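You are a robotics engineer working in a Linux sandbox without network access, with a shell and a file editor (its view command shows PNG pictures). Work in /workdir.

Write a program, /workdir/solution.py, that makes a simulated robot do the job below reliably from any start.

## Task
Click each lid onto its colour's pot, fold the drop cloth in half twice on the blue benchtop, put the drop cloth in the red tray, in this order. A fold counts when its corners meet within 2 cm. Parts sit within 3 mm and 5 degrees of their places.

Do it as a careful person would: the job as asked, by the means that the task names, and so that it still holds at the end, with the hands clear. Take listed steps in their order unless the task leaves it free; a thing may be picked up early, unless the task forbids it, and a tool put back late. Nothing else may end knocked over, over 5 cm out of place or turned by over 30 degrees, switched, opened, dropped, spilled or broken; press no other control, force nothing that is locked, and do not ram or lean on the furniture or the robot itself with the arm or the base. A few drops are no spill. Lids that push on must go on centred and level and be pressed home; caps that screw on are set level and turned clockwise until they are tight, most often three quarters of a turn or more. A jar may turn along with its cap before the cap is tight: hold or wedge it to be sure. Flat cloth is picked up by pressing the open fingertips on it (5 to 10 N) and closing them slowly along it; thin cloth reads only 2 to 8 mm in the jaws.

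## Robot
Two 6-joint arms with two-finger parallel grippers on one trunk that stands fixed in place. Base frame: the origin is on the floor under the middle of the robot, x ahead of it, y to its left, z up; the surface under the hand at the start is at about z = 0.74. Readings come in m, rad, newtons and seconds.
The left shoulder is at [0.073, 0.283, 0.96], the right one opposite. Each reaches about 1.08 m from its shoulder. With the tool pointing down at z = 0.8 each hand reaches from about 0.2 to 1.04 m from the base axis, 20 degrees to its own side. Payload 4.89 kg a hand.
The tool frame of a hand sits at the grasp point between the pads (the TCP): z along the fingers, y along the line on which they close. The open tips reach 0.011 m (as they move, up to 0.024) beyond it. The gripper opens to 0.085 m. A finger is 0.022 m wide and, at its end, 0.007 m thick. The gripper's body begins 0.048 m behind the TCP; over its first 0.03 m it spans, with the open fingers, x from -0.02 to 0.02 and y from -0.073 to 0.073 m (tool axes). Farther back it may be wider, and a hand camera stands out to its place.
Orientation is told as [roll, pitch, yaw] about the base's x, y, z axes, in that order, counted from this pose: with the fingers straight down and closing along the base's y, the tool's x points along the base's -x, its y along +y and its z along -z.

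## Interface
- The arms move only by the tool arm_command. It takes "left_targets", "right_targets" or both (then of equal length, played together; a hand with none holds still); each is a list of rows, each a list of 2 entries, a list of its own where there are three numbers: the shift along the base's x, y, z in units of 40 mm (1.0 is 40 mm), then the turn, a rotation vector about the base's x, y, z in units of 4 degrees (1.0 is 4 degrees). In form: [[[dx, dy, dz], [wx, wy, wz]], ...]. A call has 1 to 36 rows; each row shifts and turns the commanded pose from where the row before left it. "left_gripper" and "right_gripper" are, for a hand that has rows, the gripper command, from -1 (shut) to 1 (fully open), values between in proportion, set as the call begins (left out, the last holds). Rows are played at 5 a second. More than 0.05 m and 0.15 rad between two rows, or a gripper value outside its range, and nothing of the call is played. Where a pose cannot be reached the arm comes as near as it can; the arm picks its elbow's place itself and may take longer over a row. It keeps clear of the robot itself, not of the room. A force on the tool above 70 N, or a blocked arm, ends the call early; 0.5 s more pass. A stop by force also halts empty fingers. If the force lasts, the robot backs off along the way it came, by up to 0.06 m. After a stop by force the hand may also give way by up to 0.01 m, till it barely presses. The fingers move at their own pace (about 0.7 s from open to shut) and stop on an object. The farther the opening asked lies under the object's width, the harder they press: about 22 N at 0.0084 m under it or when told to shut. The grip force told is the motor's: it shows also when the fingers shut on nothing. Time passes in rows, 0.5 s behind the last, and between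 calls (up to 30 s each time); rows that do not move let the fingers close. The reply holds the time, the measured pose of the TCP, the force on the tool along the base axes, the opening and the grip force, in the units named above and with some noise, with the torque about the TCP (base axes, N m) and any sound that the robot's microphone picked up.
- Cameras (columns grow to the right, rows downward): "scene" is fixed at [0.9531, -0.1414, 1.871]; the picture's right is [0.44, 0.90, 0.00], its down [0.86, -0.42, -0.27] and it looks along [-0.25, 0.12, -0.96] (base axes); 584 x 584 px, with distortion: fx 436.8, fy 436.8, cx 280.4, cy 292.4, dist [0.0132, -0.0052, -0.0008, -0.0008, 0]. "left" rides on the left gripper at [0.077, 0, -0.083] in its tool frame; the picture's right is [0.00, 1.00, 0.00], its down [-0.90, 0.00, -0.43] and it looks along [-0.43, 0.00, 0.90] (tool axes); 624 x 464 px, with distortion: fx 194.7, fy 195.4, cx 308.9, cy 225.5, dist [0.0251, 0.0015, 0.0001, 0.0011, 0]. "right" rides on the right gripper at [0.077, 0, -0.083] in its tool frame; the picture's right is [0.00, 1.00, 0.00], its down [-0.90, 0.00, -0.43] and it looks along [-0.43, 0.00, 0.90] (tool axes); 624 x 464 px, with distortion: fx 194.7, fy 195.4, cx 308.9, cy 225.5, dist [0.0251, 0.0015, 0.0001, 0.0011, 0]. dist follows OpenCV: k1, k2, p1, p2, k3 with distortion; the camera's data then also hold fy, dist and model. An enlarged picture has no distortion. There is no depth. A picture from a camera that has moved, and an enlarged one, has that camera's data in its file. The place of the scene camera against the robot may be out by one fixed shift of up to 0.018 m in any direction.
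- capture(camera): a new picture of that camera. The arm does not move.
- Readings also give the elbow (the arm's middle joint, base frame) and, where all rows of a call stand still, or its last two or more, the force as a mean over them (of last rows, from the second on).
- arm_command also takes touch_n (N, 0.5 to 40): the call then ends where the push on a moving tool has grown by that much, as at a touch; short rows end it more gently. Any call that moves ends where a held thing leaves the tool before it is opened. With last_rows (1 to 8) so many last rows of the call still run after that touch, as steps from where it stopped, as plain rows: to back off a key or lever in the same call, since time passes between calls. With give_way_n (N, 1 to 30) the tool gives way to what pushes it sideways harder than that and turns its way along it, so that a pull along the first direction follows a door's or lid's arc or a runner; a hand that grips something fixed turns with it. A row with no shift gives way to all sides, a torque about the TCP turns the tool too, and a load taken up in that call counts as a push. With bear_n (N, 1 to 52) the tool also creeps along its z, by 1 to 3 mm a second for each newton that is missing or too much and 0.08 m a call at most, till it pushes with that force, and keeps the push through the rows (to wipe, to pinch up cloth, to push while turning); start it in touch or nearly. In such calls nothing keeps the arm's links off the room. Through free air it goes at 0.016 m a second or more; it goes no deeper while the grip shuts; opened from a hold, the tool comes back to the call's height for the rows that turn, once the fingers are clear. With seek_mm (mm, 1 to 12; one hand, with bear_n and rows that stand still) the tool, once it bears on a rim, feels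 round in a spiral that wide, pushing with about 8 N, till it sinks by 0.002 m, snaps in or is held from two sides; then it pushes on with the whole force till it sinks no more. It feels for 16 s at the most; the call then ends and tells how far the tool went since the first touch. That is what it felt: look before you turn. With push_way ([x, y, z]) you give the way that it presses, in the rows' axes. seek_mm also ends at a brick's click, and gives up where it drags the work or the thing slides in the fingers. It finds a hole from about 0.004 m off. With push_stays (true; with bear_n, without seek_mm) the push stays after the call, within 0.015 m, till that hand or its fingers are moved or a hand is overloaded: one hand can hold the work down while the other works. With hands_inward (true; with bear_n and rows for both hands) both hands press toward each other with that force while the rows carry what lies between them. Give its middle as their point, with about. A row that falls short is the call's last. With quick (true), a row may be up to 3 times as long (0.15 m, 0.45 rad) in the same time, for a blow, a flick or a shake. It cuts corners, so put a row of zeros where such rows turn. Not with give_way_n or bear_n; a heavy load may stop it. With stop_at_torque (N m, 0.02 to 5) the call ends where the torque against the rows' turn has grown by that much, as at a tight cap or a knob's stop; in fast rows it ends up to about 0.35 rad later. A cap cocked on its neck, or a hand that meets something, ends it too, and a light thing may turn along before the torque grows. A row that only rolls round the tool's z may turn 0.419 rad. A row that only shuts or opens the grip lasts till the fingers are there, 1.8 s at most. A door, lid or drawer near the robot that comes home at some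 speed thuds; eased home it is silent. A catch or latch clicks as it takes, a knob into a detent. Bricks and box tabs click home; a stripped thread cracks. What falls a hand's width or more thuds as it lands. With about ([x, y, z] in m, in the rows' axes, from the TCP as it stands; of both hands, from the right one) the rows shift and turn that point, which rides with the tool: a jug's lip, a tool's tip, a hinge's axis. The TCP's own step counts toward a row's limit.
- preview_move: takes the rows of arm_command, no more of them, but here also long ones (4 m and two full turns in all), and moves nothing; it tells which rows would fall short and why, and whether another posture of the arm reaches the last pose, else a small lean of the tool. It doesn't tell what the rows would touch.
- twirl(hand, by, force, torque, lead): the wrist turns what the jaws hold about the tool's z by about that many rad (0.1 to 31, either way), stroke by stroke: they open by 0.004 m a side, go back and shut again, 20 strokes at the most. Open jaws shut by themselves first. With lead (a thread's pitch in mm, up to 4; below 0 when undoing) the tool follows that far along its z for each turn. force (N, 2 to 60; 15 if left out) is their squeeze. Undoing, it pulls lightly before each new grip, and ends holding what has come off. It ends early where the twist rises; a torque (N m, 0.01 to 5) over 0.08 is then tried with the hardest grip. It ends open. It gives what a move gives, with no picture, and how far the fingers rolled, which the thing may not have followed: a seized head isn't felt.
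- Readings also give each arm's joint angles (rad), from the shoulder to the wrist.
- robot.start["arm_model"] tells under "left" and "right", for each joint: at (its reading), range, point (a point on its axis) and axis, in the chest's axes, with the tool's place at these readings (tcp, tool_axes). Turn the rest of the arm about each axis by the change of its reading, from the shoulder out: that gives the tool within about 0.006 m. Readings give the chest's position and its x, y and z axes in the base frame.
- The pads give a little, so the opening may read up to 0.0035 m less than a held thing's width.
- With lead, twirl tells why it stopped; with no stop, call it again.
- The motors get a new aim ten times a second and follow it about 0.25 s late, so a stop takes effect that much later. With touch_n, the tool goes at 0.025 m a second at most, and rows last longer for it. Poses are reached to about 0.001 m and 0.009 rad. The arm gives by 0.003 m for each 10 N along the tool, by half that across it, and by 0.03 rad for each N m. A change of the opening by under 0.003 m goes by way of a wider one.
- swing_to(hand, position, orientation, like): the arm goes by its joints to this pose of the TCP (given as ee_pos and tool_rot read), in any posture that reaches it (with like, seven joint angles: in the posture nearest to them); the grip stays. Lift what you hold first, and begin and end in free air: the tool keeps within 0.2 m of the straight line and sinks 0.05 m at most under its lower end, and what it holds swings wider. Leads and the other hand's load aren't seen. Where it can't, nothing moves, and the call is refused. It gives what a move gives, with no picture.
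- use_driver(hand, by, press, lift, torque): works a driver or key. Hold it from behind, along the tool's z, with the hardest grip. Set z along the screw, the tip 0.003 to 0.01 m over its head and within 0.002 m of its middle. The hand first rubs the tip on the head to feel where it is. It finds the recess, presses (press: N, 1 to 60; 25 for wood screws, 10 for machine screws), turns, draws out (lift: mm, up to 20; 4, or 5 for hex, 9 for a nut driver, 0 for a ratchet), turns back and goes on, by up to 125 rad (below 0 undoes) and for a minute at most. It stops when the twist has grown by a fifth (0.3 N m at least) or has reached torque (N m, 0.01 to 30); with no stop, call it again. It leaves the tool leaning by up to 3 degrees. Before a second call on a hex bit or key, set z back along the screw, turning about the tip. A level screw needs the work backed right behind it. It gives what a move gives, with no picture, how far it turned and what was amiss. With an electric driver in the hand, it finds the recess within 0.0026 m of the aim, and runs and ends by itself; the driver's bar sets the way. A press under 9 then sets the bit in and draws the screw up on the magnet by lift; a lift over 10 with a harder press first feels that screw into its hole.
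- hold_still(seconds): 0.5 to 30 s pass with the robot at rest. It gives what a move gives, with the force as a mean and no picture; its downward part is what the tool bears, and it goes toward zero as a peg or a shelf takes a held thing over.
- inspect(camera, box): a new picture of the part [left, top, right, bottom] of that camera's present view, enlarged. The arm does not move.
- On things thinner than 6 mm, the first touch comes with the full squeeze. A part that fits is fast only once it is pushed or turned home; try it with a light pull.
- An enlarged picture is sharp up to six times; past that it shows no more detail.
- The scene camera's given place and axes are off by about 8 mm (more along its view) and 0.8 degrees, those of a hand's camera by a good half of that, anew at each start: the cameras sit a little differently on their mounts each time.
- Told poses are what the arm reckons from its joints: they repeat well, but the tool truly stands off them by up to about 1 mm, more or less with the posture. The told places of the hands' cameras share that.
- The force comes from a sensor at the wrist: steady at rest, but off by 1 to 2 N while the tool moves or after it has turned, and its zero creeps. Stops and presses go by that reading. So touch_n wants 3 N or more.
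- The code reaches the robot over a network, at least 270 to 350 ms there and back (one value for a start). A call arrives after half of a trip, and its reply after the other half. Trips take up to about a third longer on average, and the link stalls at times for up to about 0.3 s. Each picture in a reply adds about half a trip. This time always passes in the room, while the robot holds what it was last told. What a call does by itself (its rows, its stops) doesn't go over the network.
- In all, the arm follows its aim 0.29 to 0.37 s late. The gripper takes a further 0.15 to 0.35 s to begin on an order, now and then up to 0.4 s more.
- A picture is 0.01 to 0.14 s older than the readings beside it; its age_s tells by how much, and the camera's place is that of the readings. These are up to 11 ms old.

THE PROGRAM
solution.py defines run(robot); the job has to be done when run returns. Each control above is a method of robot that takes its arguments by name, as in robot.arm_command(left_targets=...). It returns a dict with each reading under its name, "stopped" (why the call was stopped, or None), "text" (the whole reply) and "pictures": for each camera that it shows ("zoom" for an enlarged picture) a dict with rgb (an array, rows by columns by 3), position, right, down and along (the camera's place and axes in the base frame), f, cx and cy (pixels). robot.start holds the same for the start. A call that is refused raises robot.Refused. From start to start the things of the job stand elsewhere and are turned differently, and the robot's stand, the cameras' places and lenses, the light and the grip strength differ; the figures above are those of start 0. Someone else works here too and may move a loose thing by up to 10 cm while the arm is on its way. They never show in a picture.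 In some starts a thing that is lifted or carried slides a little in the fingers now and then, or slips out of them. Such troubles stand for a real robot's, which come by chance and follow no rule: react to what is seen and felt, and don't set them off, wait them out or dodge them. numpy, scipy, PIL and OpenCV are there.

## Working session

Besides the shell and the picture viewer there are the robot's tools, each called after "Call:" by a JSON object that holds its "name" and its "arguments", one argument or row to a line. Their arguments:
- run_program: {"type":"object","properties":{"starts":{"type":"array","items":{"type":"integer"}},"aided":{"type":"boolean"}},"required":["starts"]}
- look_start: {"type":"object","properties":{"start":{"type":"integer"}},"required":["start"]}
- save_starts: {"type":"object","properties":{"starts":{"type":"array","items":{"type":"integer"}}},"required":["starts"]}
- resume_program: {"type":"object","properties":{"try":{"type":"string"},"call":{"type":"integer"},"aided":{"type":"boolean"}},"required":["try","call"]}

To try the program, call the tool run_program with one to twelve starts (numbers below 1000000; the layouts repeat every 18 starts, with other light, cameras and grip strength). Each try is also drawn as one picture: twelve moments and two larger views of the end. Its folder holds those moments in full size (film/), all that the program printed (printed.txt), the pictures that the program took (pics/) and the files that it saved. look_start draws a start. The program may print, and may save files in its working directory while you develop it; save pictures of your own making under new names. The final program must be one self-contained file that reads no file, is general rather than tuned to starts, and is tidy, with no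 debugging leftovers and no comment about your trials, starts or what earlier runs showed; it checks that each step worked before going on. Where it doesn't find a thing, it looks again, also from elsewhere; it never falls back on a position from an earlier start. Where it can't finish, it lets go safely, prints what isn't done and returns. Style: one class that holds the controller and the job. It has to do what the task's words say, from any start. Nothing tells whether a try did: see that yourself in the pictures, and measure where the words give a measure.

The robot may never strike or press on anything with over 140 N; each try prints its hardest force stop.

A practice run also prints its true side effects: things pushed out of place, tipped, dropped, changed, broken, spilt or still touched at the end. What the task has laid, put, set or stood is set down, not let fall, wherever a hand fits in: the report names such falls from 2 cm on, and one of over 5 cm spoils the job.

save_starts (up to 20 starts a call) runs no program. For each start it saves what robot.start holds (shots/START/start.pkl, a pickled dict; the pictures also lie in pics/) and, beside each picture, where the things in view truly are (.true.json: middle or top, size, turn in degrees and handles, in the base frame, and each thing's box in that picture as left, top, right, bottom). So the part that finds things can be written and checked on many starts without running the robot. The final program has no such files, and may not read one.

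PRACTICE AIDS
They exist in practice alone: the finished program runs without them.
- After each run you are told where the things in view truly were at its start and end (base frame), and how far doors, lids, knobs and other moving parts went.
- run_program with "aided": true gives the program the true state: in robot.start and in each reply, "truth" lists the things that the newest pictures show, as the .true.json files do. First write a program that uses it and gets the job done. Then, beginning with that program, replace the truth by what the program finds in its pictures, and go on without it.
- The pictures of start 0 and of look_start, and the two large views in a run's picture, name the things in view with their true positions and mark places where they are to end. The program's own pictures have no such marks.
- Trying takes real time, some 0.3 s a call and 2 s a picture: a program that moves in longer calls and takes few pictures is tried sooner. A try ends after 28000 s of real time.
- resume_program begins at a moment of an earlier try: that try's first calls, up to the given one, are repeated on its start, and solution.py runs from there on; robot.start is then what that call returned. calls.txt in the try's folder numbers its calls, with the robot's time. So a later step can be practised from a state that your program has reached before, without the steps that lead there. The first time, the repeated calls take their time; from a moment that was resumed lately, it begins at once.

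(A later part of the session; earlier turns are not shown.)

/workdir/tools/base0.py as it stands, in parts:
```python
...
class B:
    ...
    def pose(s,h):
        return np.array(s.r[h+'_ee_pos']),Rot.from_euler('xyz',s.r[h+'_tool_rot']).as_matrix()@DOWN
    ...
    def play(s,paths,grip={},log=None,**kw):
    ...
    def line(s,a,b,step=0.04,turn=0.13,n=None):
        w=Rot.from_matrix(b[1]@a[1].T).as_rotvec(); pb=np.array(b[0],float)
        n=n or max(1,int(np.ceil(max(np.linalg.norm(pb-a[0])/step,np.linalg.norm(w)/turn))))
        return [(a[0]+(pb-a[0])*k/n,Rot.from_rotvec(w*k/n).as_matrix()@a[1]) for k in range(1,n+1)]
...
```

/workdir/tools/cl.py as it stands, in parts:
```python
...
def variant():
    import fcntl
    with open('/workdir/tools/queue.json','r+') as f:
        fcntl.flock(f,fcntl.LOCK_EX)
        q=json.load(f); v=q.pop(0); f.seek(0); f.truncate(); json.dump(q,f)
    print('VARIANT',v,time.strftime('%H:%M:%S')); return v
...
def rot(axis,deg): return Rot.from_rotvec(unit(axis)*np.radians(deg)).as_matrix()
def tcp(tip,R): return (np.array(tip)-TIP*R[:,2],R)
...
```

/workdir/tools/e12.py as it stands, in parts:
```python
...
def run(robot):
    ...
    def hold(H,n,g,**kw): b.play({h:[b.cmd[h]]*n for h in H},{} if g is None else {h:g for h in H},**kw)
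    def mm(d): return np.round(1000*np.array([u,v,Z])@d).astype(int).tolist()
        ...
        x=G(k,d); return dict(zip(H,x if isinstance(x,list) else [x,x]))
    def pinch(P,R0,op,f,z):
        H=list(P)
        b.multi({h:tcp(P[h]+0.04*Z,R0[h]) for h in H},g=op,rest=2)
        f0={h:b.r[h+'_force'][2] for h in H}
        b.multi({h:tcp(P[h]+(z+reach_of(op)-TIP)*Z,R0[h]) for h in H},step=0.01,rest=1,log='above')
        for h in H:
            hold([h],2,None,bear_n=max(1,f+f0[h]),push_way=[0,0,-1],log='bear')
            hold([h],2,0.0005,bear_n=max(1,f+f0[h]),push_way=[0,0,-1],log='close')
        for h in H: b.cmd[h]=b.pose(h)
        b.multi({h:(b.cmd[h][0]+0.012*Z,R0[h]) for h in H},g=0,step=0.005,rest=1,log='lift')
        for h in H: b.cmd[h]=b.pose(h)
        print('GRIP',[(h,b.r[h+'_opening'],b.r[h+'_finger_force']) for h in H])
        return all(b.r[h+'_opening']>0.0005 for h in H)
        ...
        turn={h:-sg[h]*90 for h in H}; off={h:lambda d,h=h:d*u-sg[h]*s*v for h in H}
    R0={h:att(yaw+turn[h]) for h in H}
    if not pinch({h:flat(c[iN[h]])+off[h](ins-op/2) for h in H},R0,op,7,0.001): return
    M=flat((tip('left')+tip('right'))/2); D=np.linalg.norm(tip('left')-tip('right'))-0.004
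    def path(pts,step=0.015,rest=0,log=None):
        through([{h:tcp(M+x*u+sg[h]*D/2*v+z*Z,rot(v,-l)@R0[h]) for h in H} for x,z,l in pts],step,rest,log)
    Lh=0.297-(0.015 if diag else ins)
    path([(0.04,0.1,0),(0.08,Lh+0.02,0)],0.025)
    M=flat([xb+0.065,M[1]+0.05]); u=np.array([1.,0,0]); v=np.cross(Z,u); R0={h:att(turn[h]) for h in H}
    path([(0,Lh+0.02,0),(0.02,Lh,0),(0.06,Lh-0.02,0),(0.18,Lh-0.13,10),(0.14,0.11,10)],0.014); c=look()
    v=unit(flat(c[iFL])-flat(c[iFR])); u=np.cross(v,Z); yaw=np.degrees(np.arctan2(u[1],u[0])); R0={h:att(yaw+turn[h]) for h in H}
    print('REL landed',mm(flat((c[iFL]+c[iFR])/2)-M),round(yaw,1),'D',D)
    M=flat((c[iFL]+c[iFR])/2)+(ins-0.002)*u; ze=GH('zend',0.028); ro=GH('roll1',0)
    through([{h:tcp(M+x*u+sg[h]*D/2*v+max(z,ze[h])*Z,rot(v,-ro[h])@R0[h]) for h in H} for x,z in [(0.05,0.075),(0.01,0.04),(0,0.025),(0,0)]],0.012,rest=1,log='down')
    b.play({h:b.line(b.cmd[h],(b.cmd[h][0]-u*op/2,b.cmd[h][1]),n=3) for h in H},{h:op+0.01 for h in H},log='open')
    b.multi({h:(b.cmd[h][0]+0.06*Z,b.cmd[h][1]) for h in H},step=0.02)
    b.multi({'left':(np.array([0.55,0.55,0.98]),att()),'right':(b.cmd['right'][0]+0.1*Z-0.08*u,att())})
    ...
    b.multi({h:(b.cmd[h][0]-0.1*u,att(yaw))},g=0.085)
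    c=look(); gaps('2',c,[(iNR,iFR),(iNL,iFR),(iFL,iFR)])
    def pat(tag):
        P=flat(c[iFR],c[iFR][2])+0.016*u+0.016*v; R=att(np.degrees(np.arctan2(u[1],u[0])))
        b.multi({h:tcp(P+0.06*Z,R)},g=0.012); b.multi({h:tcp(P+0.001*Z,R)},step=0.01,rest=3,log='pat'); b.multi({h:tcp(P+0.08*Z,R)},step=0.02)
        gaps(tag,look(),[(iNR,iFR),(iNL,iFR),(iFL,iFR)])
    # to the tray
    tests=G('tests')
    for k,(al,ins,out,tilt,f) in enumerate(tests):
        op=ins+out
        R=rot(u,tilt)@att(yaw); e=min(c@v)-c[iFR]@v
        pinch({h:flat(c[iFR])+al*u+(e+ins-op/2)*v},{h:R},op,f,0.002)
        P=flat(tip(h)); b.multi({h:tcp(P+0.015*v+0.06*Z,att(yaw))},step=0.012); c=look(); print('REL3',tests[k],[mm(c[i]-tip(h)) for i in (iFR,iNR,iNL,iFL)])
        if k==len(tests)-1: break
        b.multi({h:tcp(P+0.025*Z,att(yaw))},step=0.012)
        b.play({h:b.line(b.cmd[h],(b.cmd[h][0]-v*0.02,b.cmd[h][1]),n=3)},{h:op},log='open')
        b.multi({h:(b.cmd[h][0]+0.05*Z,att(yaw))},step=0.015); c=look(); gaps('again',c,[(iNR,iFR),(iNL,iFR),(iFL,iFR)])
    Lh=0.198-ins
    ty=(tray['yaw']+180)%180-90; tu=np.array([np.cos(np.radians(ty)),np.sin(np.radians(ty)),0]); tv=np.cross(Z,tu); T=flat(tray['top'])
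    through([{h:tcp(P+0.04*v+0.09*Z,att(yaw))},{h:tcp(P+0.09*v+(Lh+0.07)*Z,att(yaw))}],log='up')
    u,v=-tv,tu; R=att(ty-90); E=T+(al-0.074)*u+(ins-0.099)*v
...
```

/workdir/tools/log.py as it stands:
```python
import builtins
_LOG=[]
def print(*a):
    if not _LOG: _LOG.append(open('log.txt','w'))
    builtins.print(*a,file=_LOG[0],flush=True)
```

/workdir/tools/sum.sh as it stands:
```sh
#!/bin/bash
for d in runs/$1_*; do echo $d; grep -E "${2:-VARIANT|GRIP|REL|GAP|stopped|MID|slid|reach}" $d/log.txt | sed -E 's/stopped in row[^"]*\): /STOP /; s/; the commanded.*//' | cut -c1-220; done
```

Call:
{"name": "run_program", "arguments": {
  "starts": [0,1,8,16,19,91],
  "aided": true
}}

```text
start 0: the program ran to its end; ended at 138 s after 65 calls; force stops 0; side effects: none; picture: runs/016_start0/film.png
truly, at the start (base frame, m): red pot lid middle [0.819, 0.471, 0.746], turned -1.0 degrees; orange pot lid middle [0.697, 0.293, 0.746], turned 41.0 degrees; yellow pot lid middle [0.697, 0.366, 0.746], turned -90.0 degrees; green pot lid middle [0.643, 0.457, 0.746], turned 13.0 degrees; blue pot lid middle [0.675, 0.161, 0.746], turned -11.0 degrees; purple pot lid middle [0.75, 0.219, 0.746], turned -176.0 degrees; pink pot lid middle [0.603, 0.186, 0.746], turned -2.0 degrees; black pot lid middle [0.613, 0.299, 0.746], turned 55.0 degrees; drop cloth middle [0.773, -0.071, 0.741], its own corners [[0.633, 0.135, 0.741], [0.614, -0.262, 0.741], [0.911, -0.273, 0.741], [0.93, 0.115, 0.741]], 100% lying open; blue benchtop top [0.935, -0.05, 0.74], turned 0.0 degrees; cloth tray top [0.765, -0.428, 0.744], turned -79.0 degrees; paint pot set middle [0.865, 0.285, 0.758], turned -90.0 degrees; red tray middle [0.765, -0.428, 0.755], turned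 -79.0 degrees
truly, at the end (base frame, m): red pot lid middle [0.819, 0.471, 0.746], turned -1.0 degrees; orange pot lid middle [0.697, 0.293, 0.746], turned 41.0 degrees; yellow pot lid middle [0.697, 0.366, 0.746], turned -90.0 degrees; green pot lid middle [0.643, 0.457, 0.746], turned 13.0 degrees; blue pot lid middle [0.673, 0.171, 0.746], turned -8.0 degrees; purple pot lid middle [0.751, 0.22, 0.746], turned -176.0 degrees; pink pot lid middle [0.603, 0.186, 0.746], turned -2.0 degrees; black pot lid middle [0.613, 0.299, 0.746], turned 55.0 degrees; drop cloth middle [0.773, -0.342, 0.759], its own corners [[0.653, -0.413, 0.749], [0.698, -0.23, 0.75], [0.691, -0.237, 0.741], [0.811, -0.349, 0.798]], 27% lying open; blue benchtop top [0.935, -0.05, 0.74], turned 0.0 degrees; cloth tray top [0.765, -0.428, 0.744], turned -79.0 degrees; red tray middle [0.765, -0.428, 0.755], turned -79.0 degrees

start 1: the program ran to its end; ended at 134 s after 65 calls; force stops 0; side effects: none; picture: runs/016_start1/film.png
truly, at the start (base frame, m): red pot lid middle [0.741, 0.264, 0.746], turned 4.0 degrees; orange pot lid middle [0.611, 0.209, 0.746], turned -29.0 degrees; yellow pot lid middle [0.692, 0.331, 0.746], turned -31.0 degrees; green pot lid middle [0.667, 0.42, 0.746], turned -95.0 degrees; blue pot lid middle [0.74, 0.511, 0.746], turned -67.0 degrees; purple pot lid middle [0.765, 0.349, 0.746], turned -170.0 degrees; pink pot lid middle [0.822, 0.455, 0.746], turned 171.0 degrees; black pot lid middle [0.596, 0.325, 0.746], turned -121.0 degrees; drop cloth middle [0.79, -0.09, 0.741], its own corners [[0.638, 0.107, 0.741], [0.643, -0.29, 0.741], [0.94, -0.283, 0.741], [0.935, 0.105, 0.741]], 100% lying open; blue benchtop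 top [0.935, -0.05, 0.74], turned 0.0 degrees; cloth tray top [0.901, -0.447, 0.744], turned -88.0 degrees; paint pot set middle [0.865, 0.285, 0.758], turned -90.0 degrees; red tray middle [0.901, -0.447, 0.755], turned -88.0 degrees
truly, at the end (base frame, m): red pot lid middle [0.741, 0.264, 0.746], turned 4.0 degrees; orange pot lid middle [0.611, 0.209, 0.746], turned -29.0 degrees; yellow pot lid middle [0.692, 0.331, 0.746], turned -31.0 degrees; green pot lid middle [0.667, 0.42, 0.746], turned -95.0 degrees; blue pot lid middle [0.74, 0.511, 0.746], turned -67.0 degrees; purple pot lid middle [0.765, 0.349, 0.746], turned -170.0 degrees; pink pot lid middle [0.822, 0.455, 0.746], turned 171.0 degrees; black pot lid middle [0.596, 0.325, 0.746], turned -121.0 degrees; drop cloth middle [0.908, -0.443, 0.752], its own corners [[0.802, -0.392, 0.747], [0.802, -0.378, 0.745], [0.943, -0.466, 0.745], [0.805, -0.391, 0.75]], 27% lying open; blue benchtop top [0.935, -0.05, 0.74], turned 0.0 degrees; cloth tray top [0.901, -0.447, 0.744], turned -88.0 degrees; red tray middle [0.901, -0.447, 0.755], turned -88.0 degrees

start 8: the program ran to its end; ended at 134 s after 65 calls; force stops 0; side effects: none; picture: runs/016_start8/film.png
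truly, at the start (base frame, m): red pot lid middle [0.75, 0.335, 0.746], turned 8.0 degrees; orange pot lid middle [0.667, 0.346, 0.746], turned 110.0 degrees; yellow pot lid middle [0.639, 0.487, 0.746], turned -50.0 degrees; green pot lid middle [0.744, 0.454, 0.746], turned 30.0 degrees; blue pot lid middle [0.719, 0.536, 0.746], turned 115.0 degrees; purple pot lid middle [0.684, 0.255, 0.746], turned 57.0 degrees; pink pot lid middle [0.924, 0.596, 0.746], turned 174.0 degrees; black pot lid middle [0.599, 0.23, 0.746], turned 4.0 degrees; drop cloth middle [0.764, 0.006, 0.741], its own corners [[0.602, 0.194, 0.741], [0.628, -0.202, 0.741], [0.925, -0.178, 0.741], [0.898, 0.208, 0.741]], 100% lying open; blue benchtop top [0.935, 0.05, 0.74], turned 0.0 degrees; cloth tray top [0.785, -0.374, 0.744], turned -104.0 degrees; paint pot set middle [0.865, 0.385, 0.758], turned -90.0 degrees; red tray middle [0.785, -0.374, 0.755], turned -104.0 degrees
truly, at the end (base frame, m): red pot lid middle [0.75, 0.335, 0.746], turned 8.0 degrees; orange pot lid middle [0.667, 0.346, 0.746], turned 110.0 degrees; yellow pot lid middle [0.639, 0.487, 0.746], turned -50.0 degrees; green pot lid middle [0.744, 0.454, 0.746], turned 30.0 degrees; blue pot lid middle [0.719, 0.536, 0.746], turned 115.0 degrees; purple pot lid middle [0.684, 0.256, 0.746], turned 55.0 degrees; pink pot lid middle [0.924, 0.596, 0.746], turned 174.0 degrees; black pot lid middle [0.599, 0.23, 0.746], turned 4.0 degrees; drop cloth middle [0.832, -0.306, 0.761], its own corners [[0.813, -0.259, 0.752], [0.737, -0.285, 0.746], [0.741, -0.282, 0.745], [0.755, -0.232, 0.741]], 26% lying open; blue benchtop top [0.935, 0.05, 0.74], turned 0.0 degrees; cloth tray top [0.785, -0.374, 0.744], turned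 -104.0 degrees; red tray middle [0.785, -0.374, 0.755], turned -104.0 degrees; paint pot set middle [0.865, 0.385, 0.758], turned -90.0 degrees

start 16: the program ran to its end; ended at 138 s after 65 calls; force stops 0; side effects: none; picture: runs/016_start16/film.png
truly, at the start (base frame, m): red pot lid middle [0.755, 0.17, 0.746], turned 15.0 degrees; orange pot lid middle [0.613, 0.212, 0.746], turned -37.0 degrees; yellow pot lid middle [0.673, 0.071, 0.746], turned -12.0 degrees; green pot lid middle [0.853, 0.376, 0.746], turned 32.0 degrees; blue pot lid middle [0.65, 0.139, 0.746], turned -169.0 degrees; purple pot lid middle [0.747, 0.067, 0.746], turned 25.0 degrees; pink pot lid middle [0.677, 0.398, 0.746], turned 114.0 degrees; black pot lid middle [0.771, 0.346, 0.746], turned 65.0 degrees; drop cloth middle [0.784, -0.201, 0.741], its own corners [[0.62, -0.014, 0.741], [0.65, -0.41, 0.741], [0.946, -0.384, 0.741], [0.917, 0.002, 0.741]], 100% lying open; blue benchtop top [0.935, -0.15, 0.74], turned 0.0 degrees; cloth tray top [0.762, -0.546, 0.744], turned -91.0 degrees; red tray middle [0.762, -0.546, 0.755], turned -91.0 degrees; paint pot set middle [0.865, 0.185, 0.758], turned -90.0 degrees
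truly, at the end (base frame, m): red pot lid middle [0.755, 0.17, 0.746], turned 15.0 degrees; orange pot lid middle [0.613, 0.212, 0.746], turned -37.0 degrees; yellow pot lid middle [0.673, 0.071, 0.746], turned -12.0 degrees; green pot lid middle [0.853, 0.376, 0.746], turned 32.0 degrees; blue pot lid middle [0.65, 0.139, 0.746], turned -169.0 degrees; purple pot lid middle [0.747, 0.067, 0.746], turned 25.0 degrees; pink pot lid middle [0.677, 0.398, 0.746], turned 114.0 degrees; black pot lid middle [0.771, 0.346, 0.746], turned 65.0 degrees; drop cloth middle [0.774, -0.542, 0.752], its own corners [[0.672, -0.481, 0.746], [0.709, -0.515, 0.745], [0.782, -0.566, 0.745], [0.674, -0.48, 0.752]], 26% lying open; blue benchtop top [0.935, -0.15, 0.74], turned 0.0 degrees; cloth tray top [0.762, -0.546, 0.744], turned -91.0 degrees; red tray middle [0.762, -0.546, 0.755], turned -91.0 degrees

start 19: the program ran to its end; ended at 135 s after 65 calls; force stops 0; side effects: none; picture: runs/016_start19/film.png
truly, at the start (base frame, m): red pot lid middle [0.741, 0.264, 0.746], turned 4.0 degrees; orange pot lid middle [0.611, 0.209, 0.746], turned -29.0 degrees; yellow pot lid middle [0.692, 0.331, 0.746], turned -31.0 degrees; green pot lid middle [0.667, 0.42, 0.746], turned -95.0 degrees; blue pot lid middle [0.74, 0.511, 0.746], turned -67.0 degrees; purple pot lid middle [0.765, 0.349, 0.746], turned -170.0 degrees; pink pot lid middle [0.822, 0.455, 0.746], turned 171.0 degrees; black pot lid middle [0.596, 0.325, 0.746], turned -121.0 degrees; drop cloth middle [0.79, -0.09, 0.741], its own corners [[0.638, 0.107, 0.741], [0.643, -0.29, 0.741], [0.94, -0.283, 0.741], [0.935, 0.105, 0.741]], 100% lying open; blue benchtop top [0.935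, -0.05, 0.74], turned 0.0 degrees; cloth tray top [0.901, -0.447, 0.744], turned -88.0 degrees; paint pot set middle [0.865, 0.285, 0.758], turned -90.0 degrees
truly, at the end (base frame, m): red pot lid middle [0.741, 0.264, 0.746], turned 4.0 degrees; orange pot lid middle [0.611, 0.209, 0.746], turned -29.0 degrees; yellow pot lid middle [0.692, 0.331, 0.746], turned -31.0 degrees; green pot lid middle [0.667, 0.42, 0.746], turned -95.0 degrees; blue pot lid middle [0.74, 0.511, 0.746], turned -67.0 degrees; purple pot lid middle [0.765, 0.349, 0.746], turned -170.0 degrees; pink pot lid middle [0.822, 0.455, 0.746], turned 171.0 degrees; black pot lid middle [0.596, 0.325, 0.746], turned -121.0 degrees; drop cloth middle [0.918, -0.438, 0.753], its own corners [[0.811, -0.375, 0.75], [0.837, -0.419, 0.745], [0.986, -0.39, 0.746], [0.81, -0.377, 0.762]], 25% lying open; blue benchtop top [0.935, -0.05, 0.74], turned 0.0 degrees; cloth tray top [0.901, -0.447, 0.744], turned -88.0 degrees; red tray middle [0.901, -0.447, 0.755], turned -88.0 degrees

start 91: the program ran to its end; ended at 142 s after 65 calls; force stops 0; side effects: none; picture: runs/016_start91/film.png
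truly, at the start (base frame, m): red pot lid middle [0.741, 0.264, 0.746], turned 4.0 degrees; orange pot lid middle [0.611, 0.209, 0.746], turned -29.0 degrees; yellow pot lid middle [0.692, 0.331, 0.746], turned -31.0 degrees; green pot lid middle [0.667, 0.42, 0.746], turned -95.0 degrees; blue pot lid middle [0.74, 0.511, 0.746], turned -67.0 degrees; purple pot lid middle [0.765, 0.349, 0.746], turned -170.0 degrees; pink pot lid middle [0.822, 0.455, 0.746], turned 171.0 degrees; black pot lid middle [0.596, 0.325, 0.746], turned -121.0 degrees; drop cloth middle [0.79, -0.09, 0.741], its own corners [[0.638, 0.107, 0.741], [0.643, -0.29, 0.741], [0.94, -0.283, 0.741], [0.935, 0.105, 0.741]], 100% lying open; blue benchtop top [0.935, -0.05, 0.74], turned 0.0 degrees; cloth tray top [0.901, -0.447, 0.744], turned -88.0 degrees; paint pot set middle [0.865, 0.285, 0.758], turned -90.0 degrees
truly, at the end (base frame, m): red pot lid middle [0.741, 0.264, 0.746], turned 4.0 degrees; orange pot lid middle [0.611, 0.209, 0.746], turned -29.0 degrees; yellow pot lid middle [0.692, 0.331, 0.746], turned -31.0 degrees; green pot lid middle [0.667, 0.42, 0.746], turned -95.0 degrees; blue pot lid middle [0.74, 0.511, 0.746], turned -67.0 degrees; purple pot lid middle [0.765, 0.349, 0.746], turned -170.0 degrees; pink pot lid middle [0.822, 0.455, 0.746], turned 171.0 degrees; black pot lid middle [0.596, 0.325, 0.746], turned -121.0 degrees; drop cloth middle [0.905, -0.434, 0.748], its own corners [[0.801, -0.382, 0.748], [0.799, -0.383, 0.746], [0.801, -0.385, 0.745], [0.802, -0.383, 0.756]], 26% lying open; blue benchtop top [0.935, -0.05, 0.74], turned 0.0 degrees; cloth tray top [0.901, -0.447, 0.744], turned -88.0 degrees; red tray middle [0.901, -0.447, 0.755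], turned -88.0 degrees
```

```bash
cd /workdir && bash tools/sum.sh 016
```

```text
runs/016_start0
VARIANT {'roll': 35, 'al': 0.072, 'tests': [[0.07, 0.045, 0.01, 4, 7], [0.07, 0.045, 0.01, 4, 7], [0.07, 0.045, 0.01, 4, 7]]} 23:04:07
GRIP [('left', 0.0024, 21.6), ('right', 0.0024, 22.0)]
REL landed [9, 0, 0] -0.1 D 0.3230200095112902
GAP 1 [[7, -3, 11], [0, 4, 3]] 0.773 0.51 23:05:53
GRIP [('right', 0.0035, 21.5)]
REL2 [[-51, 35, 1], [-36, 13, 43]]
GAP 2 [[-3, 4, 2], [28, -22, 11], [15, -4, 28]] 0.774 0.25 23:07:08
GRIP [('right', 0.0028, 21.8)]
REL3 [0.07, 0.045, 0.01, 4, 7] [[-67, -32, -59], [-71, -28, -58], [-36, -27, 16], [-52, 21, 20]]
GAP again [[-4, 4, 1], [33, -25, 0], [8, -1, 36]] 0.777 0.25 23:08:08
GRIP [('right', 0.0063, 15.0)]
REL3 [0.07, 0.045, 0.01, 4, 7] [[-70, -29, -60], [-73, -24, -59], [-46, -9, 16], [-69, 41, -26]]
GAP again [[-3, 4, 1], [31, -26, 0], [3, 6, 38]] 0.779 0.25 23:09:04
GRIP [('right', 0.0032, 18.5)]
REL3 [0.07, 0.045, 0.01, 4, 7] [[-70, -26, -59], [-73, -22, -58], [-43, -2, 29], [-72, 38, -12]]
GAP 3 [[-10, 9, 6], [163, -71, 8], [130, 95, 58]] 0.8 0.27 23:11:02
MID [-83, 24, 19]
GAP patted [[-6, 8, 9], [166, -71, 8], [133, 96, 57]] 0.8 0.27 23:11:13
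runs/016_start1
VARIANT {'roll': 35, 'tests': [[0.06, 0.04, 0.01, 6, 10], [0.06, 0.04, 0.01, 6, 10], [0.06, 0.04, 0.01, 6, 10]]} 23:04:05
GRIP [('left', 0.0023, 22.3), ('right', 0.0023, 21.2)]
REL landed [8, 0, 0] 0.0 D 0.3225525155403908
GAP 1 [[-2, -3, 2], [0, 1, 4]] 0.753 0.51 23:05:48
GRIP [('right', 0.0052, 22.3)]
REL2 [[-51, 22, 11], [-58, 20, 16]]
GAP 2 [[-5, 2, 1], [1, -1, 9], [3, 4, 12]] 0.76 0.26 23:06:57
GRIP [('right', 0.0036, 21.7)]
REL3 [0.06, 0.04, 0.01, 6, 10] [[-64, -45, -59], [-35, -33, -11], [-56, -13, 27], [-56, 4, 32]]
GAP again [[2, -3, 1], [6, -5, 7], [5, 0, 17]] 0.761 0.26 23:07:48
GRIP [('right', 0.0036, 21.4)]
REL3 [0.06, 0.04, 0.01, 6, 10] [[-70, -40, -60], [-40, -32, -8], [-53, -6, 32], [-53, 1, 32]]
GAP again [[1, -5, 0], [9, -9, 7], [8, -4, 15]] 0.761 0.27 23:08:44
GRIP [('right', 0.0036, 21.7)]
REL3 [0.06, 0.04, 0.01, 6, 10] [[-69, -38, -59], [-38, -32, -11], [-49, -8, 30], [-48, 1, 32]]
GAP 3 [[-95, -139, 0], [-81, -138, 2], [-82, -135, 6]] 0.765 0.27 23:10:52
MID [-5, 6, 12]
GAP patted [[-93, -138, 0], [-79, -138, 2], [-80, -135, 5]] 0.765 0.27 23:11:05
runs/016_start16
VARIANT {'roll': 20, 'tests': [[0.06, 0.05, 0.01, 6, 10], [0.06, 0.05, 0.01, 6, 10], [0.06, 0.05, 0.01, 6, 10]]} 23:04:06
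GRIP [('left', 0.0023, 24.6), ('right', 0.0027, 2.8)]
REL landed [9, 0, 0] 0.3 D 0.322943803792446
GAP 1 [[4, -3, 5], [-2, 4, 3]] 0.755 0.5 23:05:58
GRIP [('right', 0.0057, 24.5)]
REL2 [[-53, 23, 8], [-55, 22, 11]]
GAP 2 [[-6, 4, 1], [4, -7, 9], [3, 1, 11]] 0.764 0.26 23:07:07
GRIP [('right', 0.0032, 25.0)]
REL3 [0.06, 0.05, 0.01, 6, 10] [[-66, -41, -59], [-49, -27, -7], [-56, -14, 28], [-60, -3, 30]]
GAP again [[1, 1, 2], [5, -12, 4], [4, -7, 10]] 0.763 0.26 23:08:00
GRIP [('right', 0.0032, 24.7)]
REL3 [0.06, 0.05, 0.01, 6, 10] [[-71, -35, -59], [-51, -24, -9], [-56, -7, 29], [-58, 1, 32]]
GAP again [[3, -1, 2], [8, -14, 6], [7, -10, 9]] 0.762 0.27 23:09:01
GRIP [('right', 0.0036, 24.7)]
REL3 [0.06, 0.05, 0.01, 6, 10] [[-65, -44, -58], [-48, -17, 16], [-47, -3, 39], [-51, 4, 38]]
GAP 3 [[-49, -74, 0], [-82, -112, 1], [-84, -109, 8]] 0.765 0.26 23:10:54
MID [-5, 12, 12]
GAP patted [[-50, -74, 0], [-83, -111, 1], [-84, -109, 7]] 0.765 0.26 23:11:07
runs/016_start19
VARIANT {'roll': 0, 'tests': [[0.05, 0.045, 0.01, 8, 10], [0.05, 0.045, 0.01, 8, 10], [0.05, 0.045, 0.01, 8, 10]]} 23:04:06
GRIP [('left', 0.0026, 30.9), ('right', 0.0026, 30.6)]
REL landed [8, 0, 0] -0.1 D 0.32284699458653504
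GAP 1 [[-1, -4, 2], [3, 1, 4]] 0.754 0.51 23:05:46
GRIP [('right', 0.0051, 31.1)]
REL2 [[-53, 22, 11], [-59, 18, 16]]
GAP 2 [[-3, 1, 2], [-1, -2, 9], [2, 0, 11]] 0.759 0.27 23:06:49
GRIP [('right', 0.0032, 30.5)]
REL3 [0.05, 0.045, 0.01, 8, 10] [[-45, -17, -3], [-43, -19, 0], [-46, -13, 23], [-44, -7, 28]]
GAP again [[-6, -3, 2], [-6, -9, 4], [-2, -9, 9]] 0.76 0.26 23:07:37
GRIP [('right', 0.0032, 31.3)]
REL3 [0.05, 0.045, 0.01, 8, 10] [[-61, -34, -59], [-48, -15, 7], [-54, -8, 29], [-51, -2, 34]]
GAP again [[0, -3, 2], [0, -12, 3], [1, -12, 10]] 0.759 0.26 23:08:24
GRIP [('right', 0.0032, 30.5)]
REL3 [0.05, 0.045, 0.01, 8, 10] [[-62, -31, -59], [-37, -19, -4], [-48, -5, 29], [-44, -2, 35]]
GAP 3 [[24, -150, -1], [-21, -174, 4], [-19, -175, 16]] 0.776 0.25 23:10:20
MID [-8, 17, 13]
None 131.9 ('right', [0.9784, -0.4079, 0.8358], [-1.9, 2.8, 0.4], 0.0125, 0.1) ['right hand out of reach, approached as far as the arm can: row 5 (row 5: joint 3 at its end (1 is at the shoulder); short by 0.025 m and 0.
pat 133.3 ('right', [0.9806, -0.4072, 0.8264], [-2.4, 3.0, 0.8], 0.0125, 0.0) ['right hand out of reach, approached as far as the arm can: row 2 (row 2: joint 3 at its end (1 is at the shoulder); short by 0.009 m and 0.0
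None 134.4 ('right', [0.9815, -0.4071, 0.8283], [-2.3, 2.8, 0.3], 0.0125, 0.1) ['right hand out of reach, approached as far as the arm can: row 1 (row 1: joint 3 at its end (1 is at the shoulder); short by 0.014 m and 0.
GAP patted [[24, -150, -1], [-21, -174, 4], [-19, -175, 16]] 0.776 0.25 23:10:26
runs/016_start8
VARIANT {'roll': 35, 'in2': 0.05, 'tests': [[0.06, 0.06, 0.01, 5, 10], [0.06, 0.06, 0.01, 5, 10], [0.06, 0.06, 0.01, 5, 10]]} 23:04:07
GRIP [('left', 0.0025, 22.7), ('right', 0.0025, 22.9)]
REL landed [9, -3, 0] 0.4 D 0.323192484890299
GAP 1 [[-3, -3, -2], [4, -1, 4]] 0.757 0.51 23:05:45
None 38.3 ('right', [0.716, 0.2136, 0.808], [0.5, -0.3, 0.1], 0.0583, 0.1) ['right hand out of reach, approached as far as the arm can: row 10 (row 10: joint 3 at its end (1 is at the shoulder); short by 0.01 m and 0.0 r
above 39.9 ('right', [0.718, 0.2166, 0.7795], [0.8, -0.8, 0.5], 0.0583, 0.1) ['right hand out of reach, approached as far as the arm can: row 4 (row 4: joint 3 at its end (1 is at the shoulder); short by 0.01 m and 0.0 r
GRIP [('right', 0.0015, 22.8)]
REL2 [[-60, 21, -13], [-54, 18, -6]]
GAP 2 [[4, -1, 4], [18, 42, 12], [-58, 243, 0]] 0.773 0.37 23:06:37
GRIP [('right', 0.0043, 22.7)]
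REL3 [0.06, 0.06, 0.01, 5, 10] [[-43, -30, -5], [-40, -35, 5], [-45, 8, -2], [-120, 190, -59]]
GAP again [[3, -2, 1], [18, 43, 10], [-61, 246, 0]] 0.772 0.36 23:07:32
GRIP [('right', 0.0043, 22.6)]
REL3 [0.06, 0.06, 0.01, 5, 10] [[-48, -32, -8], [-45, -31, -1], [-44, 19, -4], [-119, 202, -59]]
GAP again [[2, -1, 1], [20, 44, 10], [-56, 249, 0]] 0.772 0.36 23:08:23
GRIP [('right', 0.0043, 23.1)]
REL3 [0.06, 0.06, 0.01, 5, 10] [[-52, -28, -7], [-50, -27, -1], [-42, 22, -6], [-116, 207, -60]]
GAP 3 [[6, -3, 0], [-40, 64, 7], [-53, 1, -4]] 0.797 0.26 23:10:16
MID [-77, 29, 21]
GAP patted [[4, -3, 1], [-40, 64, 7], [-52, 1, -4]] 0.797 0.26 23:10:28
runs/016_start91
VARIANT {'roll': 35, 'al': 0.052, 'tests': [[0.04, 0.045, 0.01, 6, 14], [0.04, 0.045, 0.01, 6, 14], [0.04, 0.045, 0.01, 6, 14]]} 23:04:07
GRIP [('left', 0.0024, 24.1), ('right', 0.0024, 23.8)]
REL landed [9, -1, 0] 0.3 D 0.3223170336883345
GAP 1 [[1, -3, 3], [1, 1, 4]] 0.752 0.51 23:05:47
GRIP [('right', 0.0059, 14.4)]
REL2 [[-44, 22, 11], [-46, 18, 19]]
GAP 2 [[-4, 2, 2], [3, -1, 9], [2, 4, 14]] 0.76 0.26 23:07:02
GRIP [('right', 0.0044, 24.4)]
REL3 [0.04, 0.045, 0.01, 6, 14] [[-31, -2, 7], [-24, -12, 18], [-25, -5, 31], [-28, 3, 37]]
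GAP again [[-1, -1, 2], [5, -3, 9], [4, -1, 15]] 0.758 0.26 23:08:00
GRIP [('right', 0.0068, 19.5)]
REL3 [0.04, 0.045, 0.01, 6, 14] [[-34, -13, -2], [-34, -15, 8], [-31, -11, 14], [-29, 2, 39]]
GAP again [[-2, 0, 2], [2, -4, 2], [1, -3, 15]] 0.762 0.25 23:09:05
GRIP [('right', 0.0068, 23.4)]
REL3 [0.04, 0.045, 0.01, 6, 14] [[-39, -6, -1], [-38, -12, 7], [-36, -8, 11], [-33, 3, 42]]
GAP 3 [[-2, -2, 2], [-3, 0, 4], [-1, 1, 15]] 0.766 0.26 23:11:11
MID [-13, 4, 8]
GAP patted [[-2, -2, 1], [-3, 0, 3], [-2, 1, 11]] 0.763 0.26 23:11:23
```

```bash
cd /workdir && python3 - <<'EOF'
s=open('tools/e12.py').read()
s=s.replace("def pinch(P,R0,op,f,z):","def pinch(P,R0,op,f,z,more=0):")
s=s.replace("""            hold([h],2,0.0005,bear_n""","""            if more:
                for g,d in ((0.035,more*0.25),(0.02,more*0.75)):
                    b.cmd[h]=b.pose(h); Rn=rot(u,d)@b.cmd[h][1]
                    b.play({h:b.line(b.cmd[h],tcp(tip(h),Rn),n=3)},{h:g},bear_n=max(1,f+f0[h]),push_way=[0,0,-1],log='more')
            hold([h],2,0.0005,bear_n""")
s=s.replace("for k,(al,ins,out,tilt,f) in","for k,(al,ins,out,tilt,f,more) in").replace("op,f,0.002)","op,f,0.002,more)")
s=s.replace("print('REL3',tests[k],[mm(c[i]-tip(h)) for i in (iFR,iNR,iNL,iFL)])","print('REL3',tests[k],b.r[h+'_opening'],[mm(c[i]-tip(h))[1:] for i in (iFR,iNR,iNL,iFL)])")
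s=s.replace("M[1]+0.05]","M[1]+0.03]")
open('tools/e12.py','w').write(s)
import json
A=[[0.055,0.045,0.01,6,14,0],[0.04,0.045,0.01,6,10,0],[0.055,0.045,0.01,6,20,0],[0.055,0.045,0.01,5,10,10],[0.055,0.045,0.01,10,14,0],[0.04,0.045,0.01,8,16,0]]
json.dump([{"roll":20,"al":0.06,"tests":[A[(k+j)%6] for j in range(5)]} for k in range(6)],open('tools/queue.json','w'))
EOF
cat tools/log.py tools/base0.py tools/cl.py tools/e12.py > solution.py
```

```text
(no output)
```

Call:
{"name": "run_program", "arguments": {
  "starts": [1,16,19,34,37,55],
  "aided": true
}}

```text
start 1: the program ran to its end; ended at 171 s after 89 calls; force stops 0; side effects: none; picture: runs/017_start1/film.png
truly, at the start (base frame, m): red pot lid middle [0.741, 0.264, 0.746], turned 4.0 degrees; orange pot lid middle [0.611, 0.209, 0.746], turned -29.0 degrees; yellow pot lid middle [0.692, 0.331, 0.746], turned -31.0 degrees; green pot lid middle [0.667, 0.42, 0.746], turned -95.0 degrees; blue pot lid middle [0.74, 0.511, 0.746], turned -67.0 degrees; purple pot lid middle [0.765, 0.349, 0.746], turned -170.0 degrees; pink pot lid middle [0.822, 0.455, 0.746], turned 171.0 degrees; black pot lid middle [0.596, 0.325, 0.746], turned -121.0 degrees; drop cloth middle [0.79, -0.09, 0.741], its own corners [[0.638, 0.107, 0.741], [0.643, -0.29, 0.741], [0.94, -0.283, 0.741], [0.935, 0.105, 0.741]], 100% lying open; blue benchtop top [0.935, -0.05, 0.74], turned 0.0 degrees; cloth tray top [0.901, -0.447, 0.744], turned -88.0 degrees; paint pot set middle [0.865, 0.285, 0.758], turned -90.0 degrees; red tray middle [0.901, -0.447, 0.755], turned -88.0 degrees
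truly, at the end (base frame, m): red pot lid middle [0.741, 0.264, 0.746], turned 4.0 degrees; orange pot lid middle [0.611, 0.209, 0.746], turned -29.0 degrees; yellow pot lid middle [0.692, 0.331, 0.746], turned -31.0 degrees; green pot lid middle [0.667, 0.42, 0.746], turned -95.0 degrees; blue pot lid middle [0.74, 0.511, 0.746], turned -67.0 degrees; purple pot lid middle [0.765, 0.349, 0.746], turned -170.0 degrees; pink pot lid middle [0.822, 0.455, 0.746], turned 171.0 degrees; black pot lid middle [0.596, 0.325, 0.746], turned -121.0 degrees; drop cloth middle [0.923, -0.445, 0.755], its own corners [[0.818, -0.389, 0.745], [0.854, -0.442, 0.746], [0.974, -0.478, 0.745], [0.821, -0.384, 0.745]], 25% lying open; blue benchtop top [0.935, -0.05, 0.74], turned 0.0 degrees; cloth tray top [0.901, -0.447, 0.744], turned -88.0 degrees; red tray middle [0.901, -0.447, 0.755], turned -88.0 degrees

start 16: the program ran to its end; ended at 185 s after 87 calls; force stops 0; side effects: none; picture: runs/017_start16/film.png
truly, at the start (base frame, m): red pot lid middle [0.755, 0.17, 0.746], turned 15.0 degrees; orange pot lid middle [0.613, 0.212, 0.746], turned -37.0 degrees; yellow pot lid middle [0.673, 0.071, 0.746], turned -12.0 degrees; green pot lid middle [0.853, 0.376, 0.746], turned 32.0 degrees; blue pot lid middle [0.65, 0.139, 0.746], turned -169.0 degrees; purple pot lid middle [0.747, 0.067, 0.746], turned 25.0 degrees; pink pot lid middle [0.677, 0.398, 0.746], turned 114.0 degrees; black pot lid middle [0.771, 0.346, 0.746], turned 65.0 degrees; drop cloth middle [0.784, -0.201, 0.741], its own corners [[0.62, -0.014, 0.741], [0.65, -0.41, 0.741], [0.946, -0.384, 0.741], [0.917, 0.002, 0.741]], 100% lying open; blue benchtop top [0.935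, -0.15, 0.74], turned 0.0 degrees; cloth tray top [0.762, -0.546, 0.744], turned -91.0 degrees; red tray middle [0.762, -0.546, 0.755], turned -91.0 degrees; paint pot set middle [0.865, 0.185, 0.758], turned -90.0 degrees
truly, at the end (base frame, m): red pot lid middle [0.755, 0.17, 0.746], turned 15.0 degrees; orange pot lid middle [0.613, 0.212, 0.746], turned -37.0 degrees; yellow pot lid middle [0.673, 0.071, 0.746], turned -12.0 degrees; green pot lid middle [0.853, 0.376, 0.746], turned 32.0 degrees; blue pot lid middle [0.65, 0.139, 0.746], turned -169.0 degrees; purple pot lid middle [0.709, 0.124, 0.746], turned 30.0 degrees; pink pot lid middle [0.677, 0.398, 0.746], turned 114.0 degrees; black pot lid middle [0.771, 0.346, 0.746], turned 65.0 degrees; drop cloth middle [0.771, -0.537, 0.748], its own corners [[0.679, -0.48, 0.765], [0.702, -0.473, 0.741], [0.709, -0.471, 0.741], [0.677, -0.478, 0.78]], 25% lying open; blue benchtop top [0.935, -0.15, 0.74], turned 0.0 degrees; cloth tray top [0.596, -0.589, 0.744], turned 180.0 degrees; red tray middle [0.596, -0.589, 0.755], turned 180.0 degrees

start 19: the program ran to its end; ended at 182 s after 89 calls; force stops 0; side effects: none; picture: runs/017_start19/film.png
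truly, at the start (base frame, m): red pot lid middle [0.741, 0.264, 0.746], turned 4.0 degrees; orange pot lid middle [0.611, 0.209, 0.746], turned -29.0 degrees; yellow pot lid middle [0.692, 0.331, 0.746], turned -31.0 degrees; green pot lid middle [0.667, 0.42, 0.746], turned -95.0 degrees; blue pot lid middle [0.74, 0.511, 0.746], turned -67.0 degrees; purple pot lid middle [0.765, 0.349, 0.746], turned -170.0 degrees; pink pot lid middle [0.822, 0.455, 0.746], turned 171.0 degrees; black pot lid middle [0.596, 0.325, 0.746], turned -121.0 degrees; drop cloth middle [0.79, -0.09, 0.741], its own corners [[0.638, 0.107, 0.741], [0.643, -0.29, 0.741], [0.94, -0.283, 0.741], [0.935, 0.105, 0.741]], 100% lying open; blue benchtop top [0.935, -0.05, 0.74], turned 0.0 degrees; cloth tray top [0.901, -0.447, 0.744], turned -88.0 degrees; paint pot set middle [0.865, 0.285, 0.758], turned -90.0 degrees
truly, at the end (base frame, m): red pot lid middle [0.741, 0.264, 0.746], turned 4.0 degrees; orange pot lid middle [0.611, 0.209, 0.746], turned -29.0 degrees; yellow pot lid middle [0.692, 0.331, 0.746], turned -31.0 degrees; green pot lid middle [0.667, 0.42, 0.746], turned -95.0 degrees; blue pot lid middle [0.74, 0.511, 0.746], turned -67.0 degrees; purple pot lid middle [0.765, 0.349, 0.746], turned -170.0 degrees; pink pot lid middle [0.822, 0.455, 0.746], turned 171.0 degrees; black pot lid middle [0.596, 0.325, 0.746], turned -121.0 degrees; drop cloth middle [0.914, -0.411, 0.757], its own corners [[0.803, -0.393, 0.745], [0.803, -0.391, 0.745], [0.862, -0.353, 0.753], [0.8, -0.392, 0.749]], 24% lying open; blue benchtop top [0.935, -0.05, 0.74], turned 0.0 degrees; red tray middle [0.901, -0.447, 0.755], turned -88.0 degrees

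start 34: the program ran to its end; ended at 178 s after 89 calls; force stops 0; side effects: none; picture: runs/017_start34/film.png
truly, at the start (base frame, m): red pot lid middle [0.755, 0.17, 0.746], turned 15.0 degrees; orange pot lid middle [0.613, 0.212, 0.746], turned -37.0 degrees; yellow pot lid middle [0.673, 0.071, 0.746], turned -12.0 degrees; green pot lid middle [0.853, 0.376, 0.746], turned 32.0 degrees; blue pot lid middle [0.65, 0.139, 0.746], turned -169.0 degrees; purple pot lid middle [0.747, 0.067, 0.746], turned 25.0 degrees; pink pot lid middle [0.677, 0.398, 0.746], turned 114.0 degrees; black pot lid middle [0.771, 0.346, 0.746], turned 65.0 degrees; drop cloth middle [0.784, -0.201, 0.741], its own corners [[0.62, -0.014, 0.741], [0.65, -0.41, 0.741], [0.946, -0.384, 0.741], [0.917, 0.002, 0.741]], 100% lying open; blue benchtop top [0.935, -0.15, 0.74], turned 0.0 degrees; cloth tray top [0.762, -0.546, 0.744], turned -91.0 degrees; red tray middle [0.762, -0.546, 0.755], turned -91.0 degrees; paint pot set middle [0.865, 0.185, 0.758], turned -90.0 degrees
truly, at the end (base frame, m): red pot lid middle [0.755, 0.17, 0.746], turned 15.0 degrees; orange pot lid middle [0.613, 0.212, 0.746], turned -37.0 degrees; yellow pot lid middle [0.673, 0.071, 0.746], turned -12.0 degrees; green pot lid middle [0.853, 0.376, 0.746], turned 32.0 degrees; blue pot lid middle [0.65, 0.139, 0.746], turned -169.0 degrees; purple pot lid middle [0.747, 0.067, 0.746], turned 25.0 degrees; pink pot lid middle [0.677, 0.398, 0.746], turned 114.0 degrees; black pot lid middle [0.771, 0.346, 0.746], turned 65.0 degrees; drop cloth middle [0.753, -0.539, 0.75], its own corners [[0.746, -0.477, 0.754], [0.744, -0.473, 0.775], [0.708, -0.469, 0.781],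 [0.731, -0.476, 0.747]], 19% lying open; blue benchtop top [0.935, -0.15, 0.74], turned 0.0 degrees; cloth tray top [0.596, -0.592, 0.744], turned 179.0 degrees; red tray middle [0.596, -0.592, 0.755], turned 179.0 degrees

start 37: the program ran to its end; ended at 179 s after 89 calls; force stops 0; side effects: none; picture: runs/017_start37/film.png
truly, at the start (base frame, m): red pot lid middle [0.741, 0.264, 0.746], turned 4.0 degrees; orange pot lid middle [0.611, 0.209, 0.746], turned -29.0 degrees; yellow pot lid middle [0.692, 0.331, 0.746], turned -31.0 degrees; green pot lid middle [0.667, 0.42, 0.746], turned -95.0 degrees; blue pot lid middle [0.74, 0.511, 0.746], turned -67.0 degrees; purple pot lid middle [0.765, 0.349, 0.746], turned -170.0 degrees; pink pot lid middle [0.822, 0.455, 0.746], turned 171.0 degrees; black pot lid middle [0.596, 0.325, 0.746], turned -121.0 degrees; drop cloth middle [0.79, -0.09, 0.741], its own corners [[0.638, 0.107, 0.741], [0.643, -0.29, 0.741], [0.94, -0.283, 0.741], [0.935, 0.105, 0.741]], 100% lying open; blue benchtop top [0.935, -0.05, 0.74], turned 0.0 degrees; cloth tray top [0.901, -0.447, 0.744], turned -88.0 degrees; paint pot set middle [0.865, 0.285, 0.758], turned -90.0 degrees
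truly, at the end (base frame, m): red pot lid middle [0.741, 0.264, 0.746], turned 4.0 degrees; orange pot lid middle [0.611, 0.209, 0.746], turned -29.0 degrees; yellow pot lid middle [0.692, 0.331, 0.746], turned -31.0 degrees; green pot lid middle [0.667, 0.42, 0.746], turned -95.0 degrees; blue pot lid middle [0.74, 0.511, 0.746], turned -67.0 degrees; purple pot lid middle [0.765, 0.349, 0.746], turned -170.0 degrees; pink pot lid middle [0.822, 0.455, 0.746], turned 171.0 degrees; black pot lid middle [0.596, 0.325, 0.746], turned -121.0 degrees; drop cloth middle [0.913, -0.403, 0.757], its own corners [[0.81, -0.397, 0.745], [0.801, -0.382, 0.745], [0.804, -0.384, 0.747], [0.797, -0.403, 0.75]], 27% lying open; blue benchtop top [0.935, -0.05, 0.74], turned 0.0 degrees; cloth tray top [0.901, -0.447, 0.744], turned -88.0 degrees; red tray middle [0.901, -0.447, 0.755], turned -88.0 degrees

start 55: the program ran to its end; ended at 180 s after 89 calls; force stops 0; side effects: none; picture: runs/017_start55/film.png
truly, at the start (base frame, m): red pot lid middle [0.741, 0.264, 0.746], turned 4.0 degrees; orange pot lid middle [0.611, 0.209, 0.746], turned -29.0 degrees; yellow pot lid middle [0.692, 0.331, 0.746], turned -31.0 degrees; green pot lid middle [0.667, 0.42, 0.746], turned -95.0 degrees; blue pot lid middle [0.74, 0.511, 0.746], turned -67.0 degrees; purple pot lid middle [0.765, 0.349, 0.746], turned -170.0 degrees; pink pot lid middle [0.822, 0.455, 0.746], turned 171.0 degrees; black pot lid middle [0.596, 0.325, 0.746], turned -121.0 degrees; drop cloth middle [0.79, -0.09, 0.741], its own corners [[0.638, 0.107, 0.741], [0.643, -0.29, 0.741], [0.94, -0.283, 0.741], [0.935, 0.105, 0.741]], 100% lying open; blue benchtop top [0.935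, -0.05, 0.74], turned 0.0 degrees; cloth tray top [0.901, -0.447, 0.744], turned -88.0 degrees; paint pot set middle [0.865, 0.285, 0.758], turned -90.0 degrees; red tray middle [0.901, -0.447, 0.755], turned -88.0 degrees
truly, at the end (base frame, m): red pot lid middle [0.741, 0.264, 0.746], turned 4.0 degrees; orange pot lid middle [0.611, 0.209, 0.746], turned -29.0 degrees; yellow pot lid middle [0.692, 0.331, 0.746], turned -31.0 degrees; green pot lid middle [0.667, 0.42, 0.746], turned -95.0 degrees; blue pot lid middle [0.74, 0.511, 0.746], turned -67.0 degrees; purple pot lid middle [0.765, 0.349, 0.746], turned -170.0 degrees; pink pot lid middle [0.822, 0.455, 0.746], turned 171.0 degrees; black pot lid middle [0.596, 0.325, 0.746], turned -121.0 degrees; drop cloth middle [0.92, -0.44, 0.752], its own corners [[0.814, -0.384, 0.751], [0.84, -0.413, 0.745], [0.975, -0.402, 0.746], [0.813, -0.379, 0.756]], 25% lying open; blue benchtop top [0.935, -0.05, 0.74], turned 0.0 degrees; cloth tray top [0.901, -0.447, 0.744], turned -88.0 degrees; red tray middle [0.901, -0.447, 0.755], turned -88.0 degrees
```

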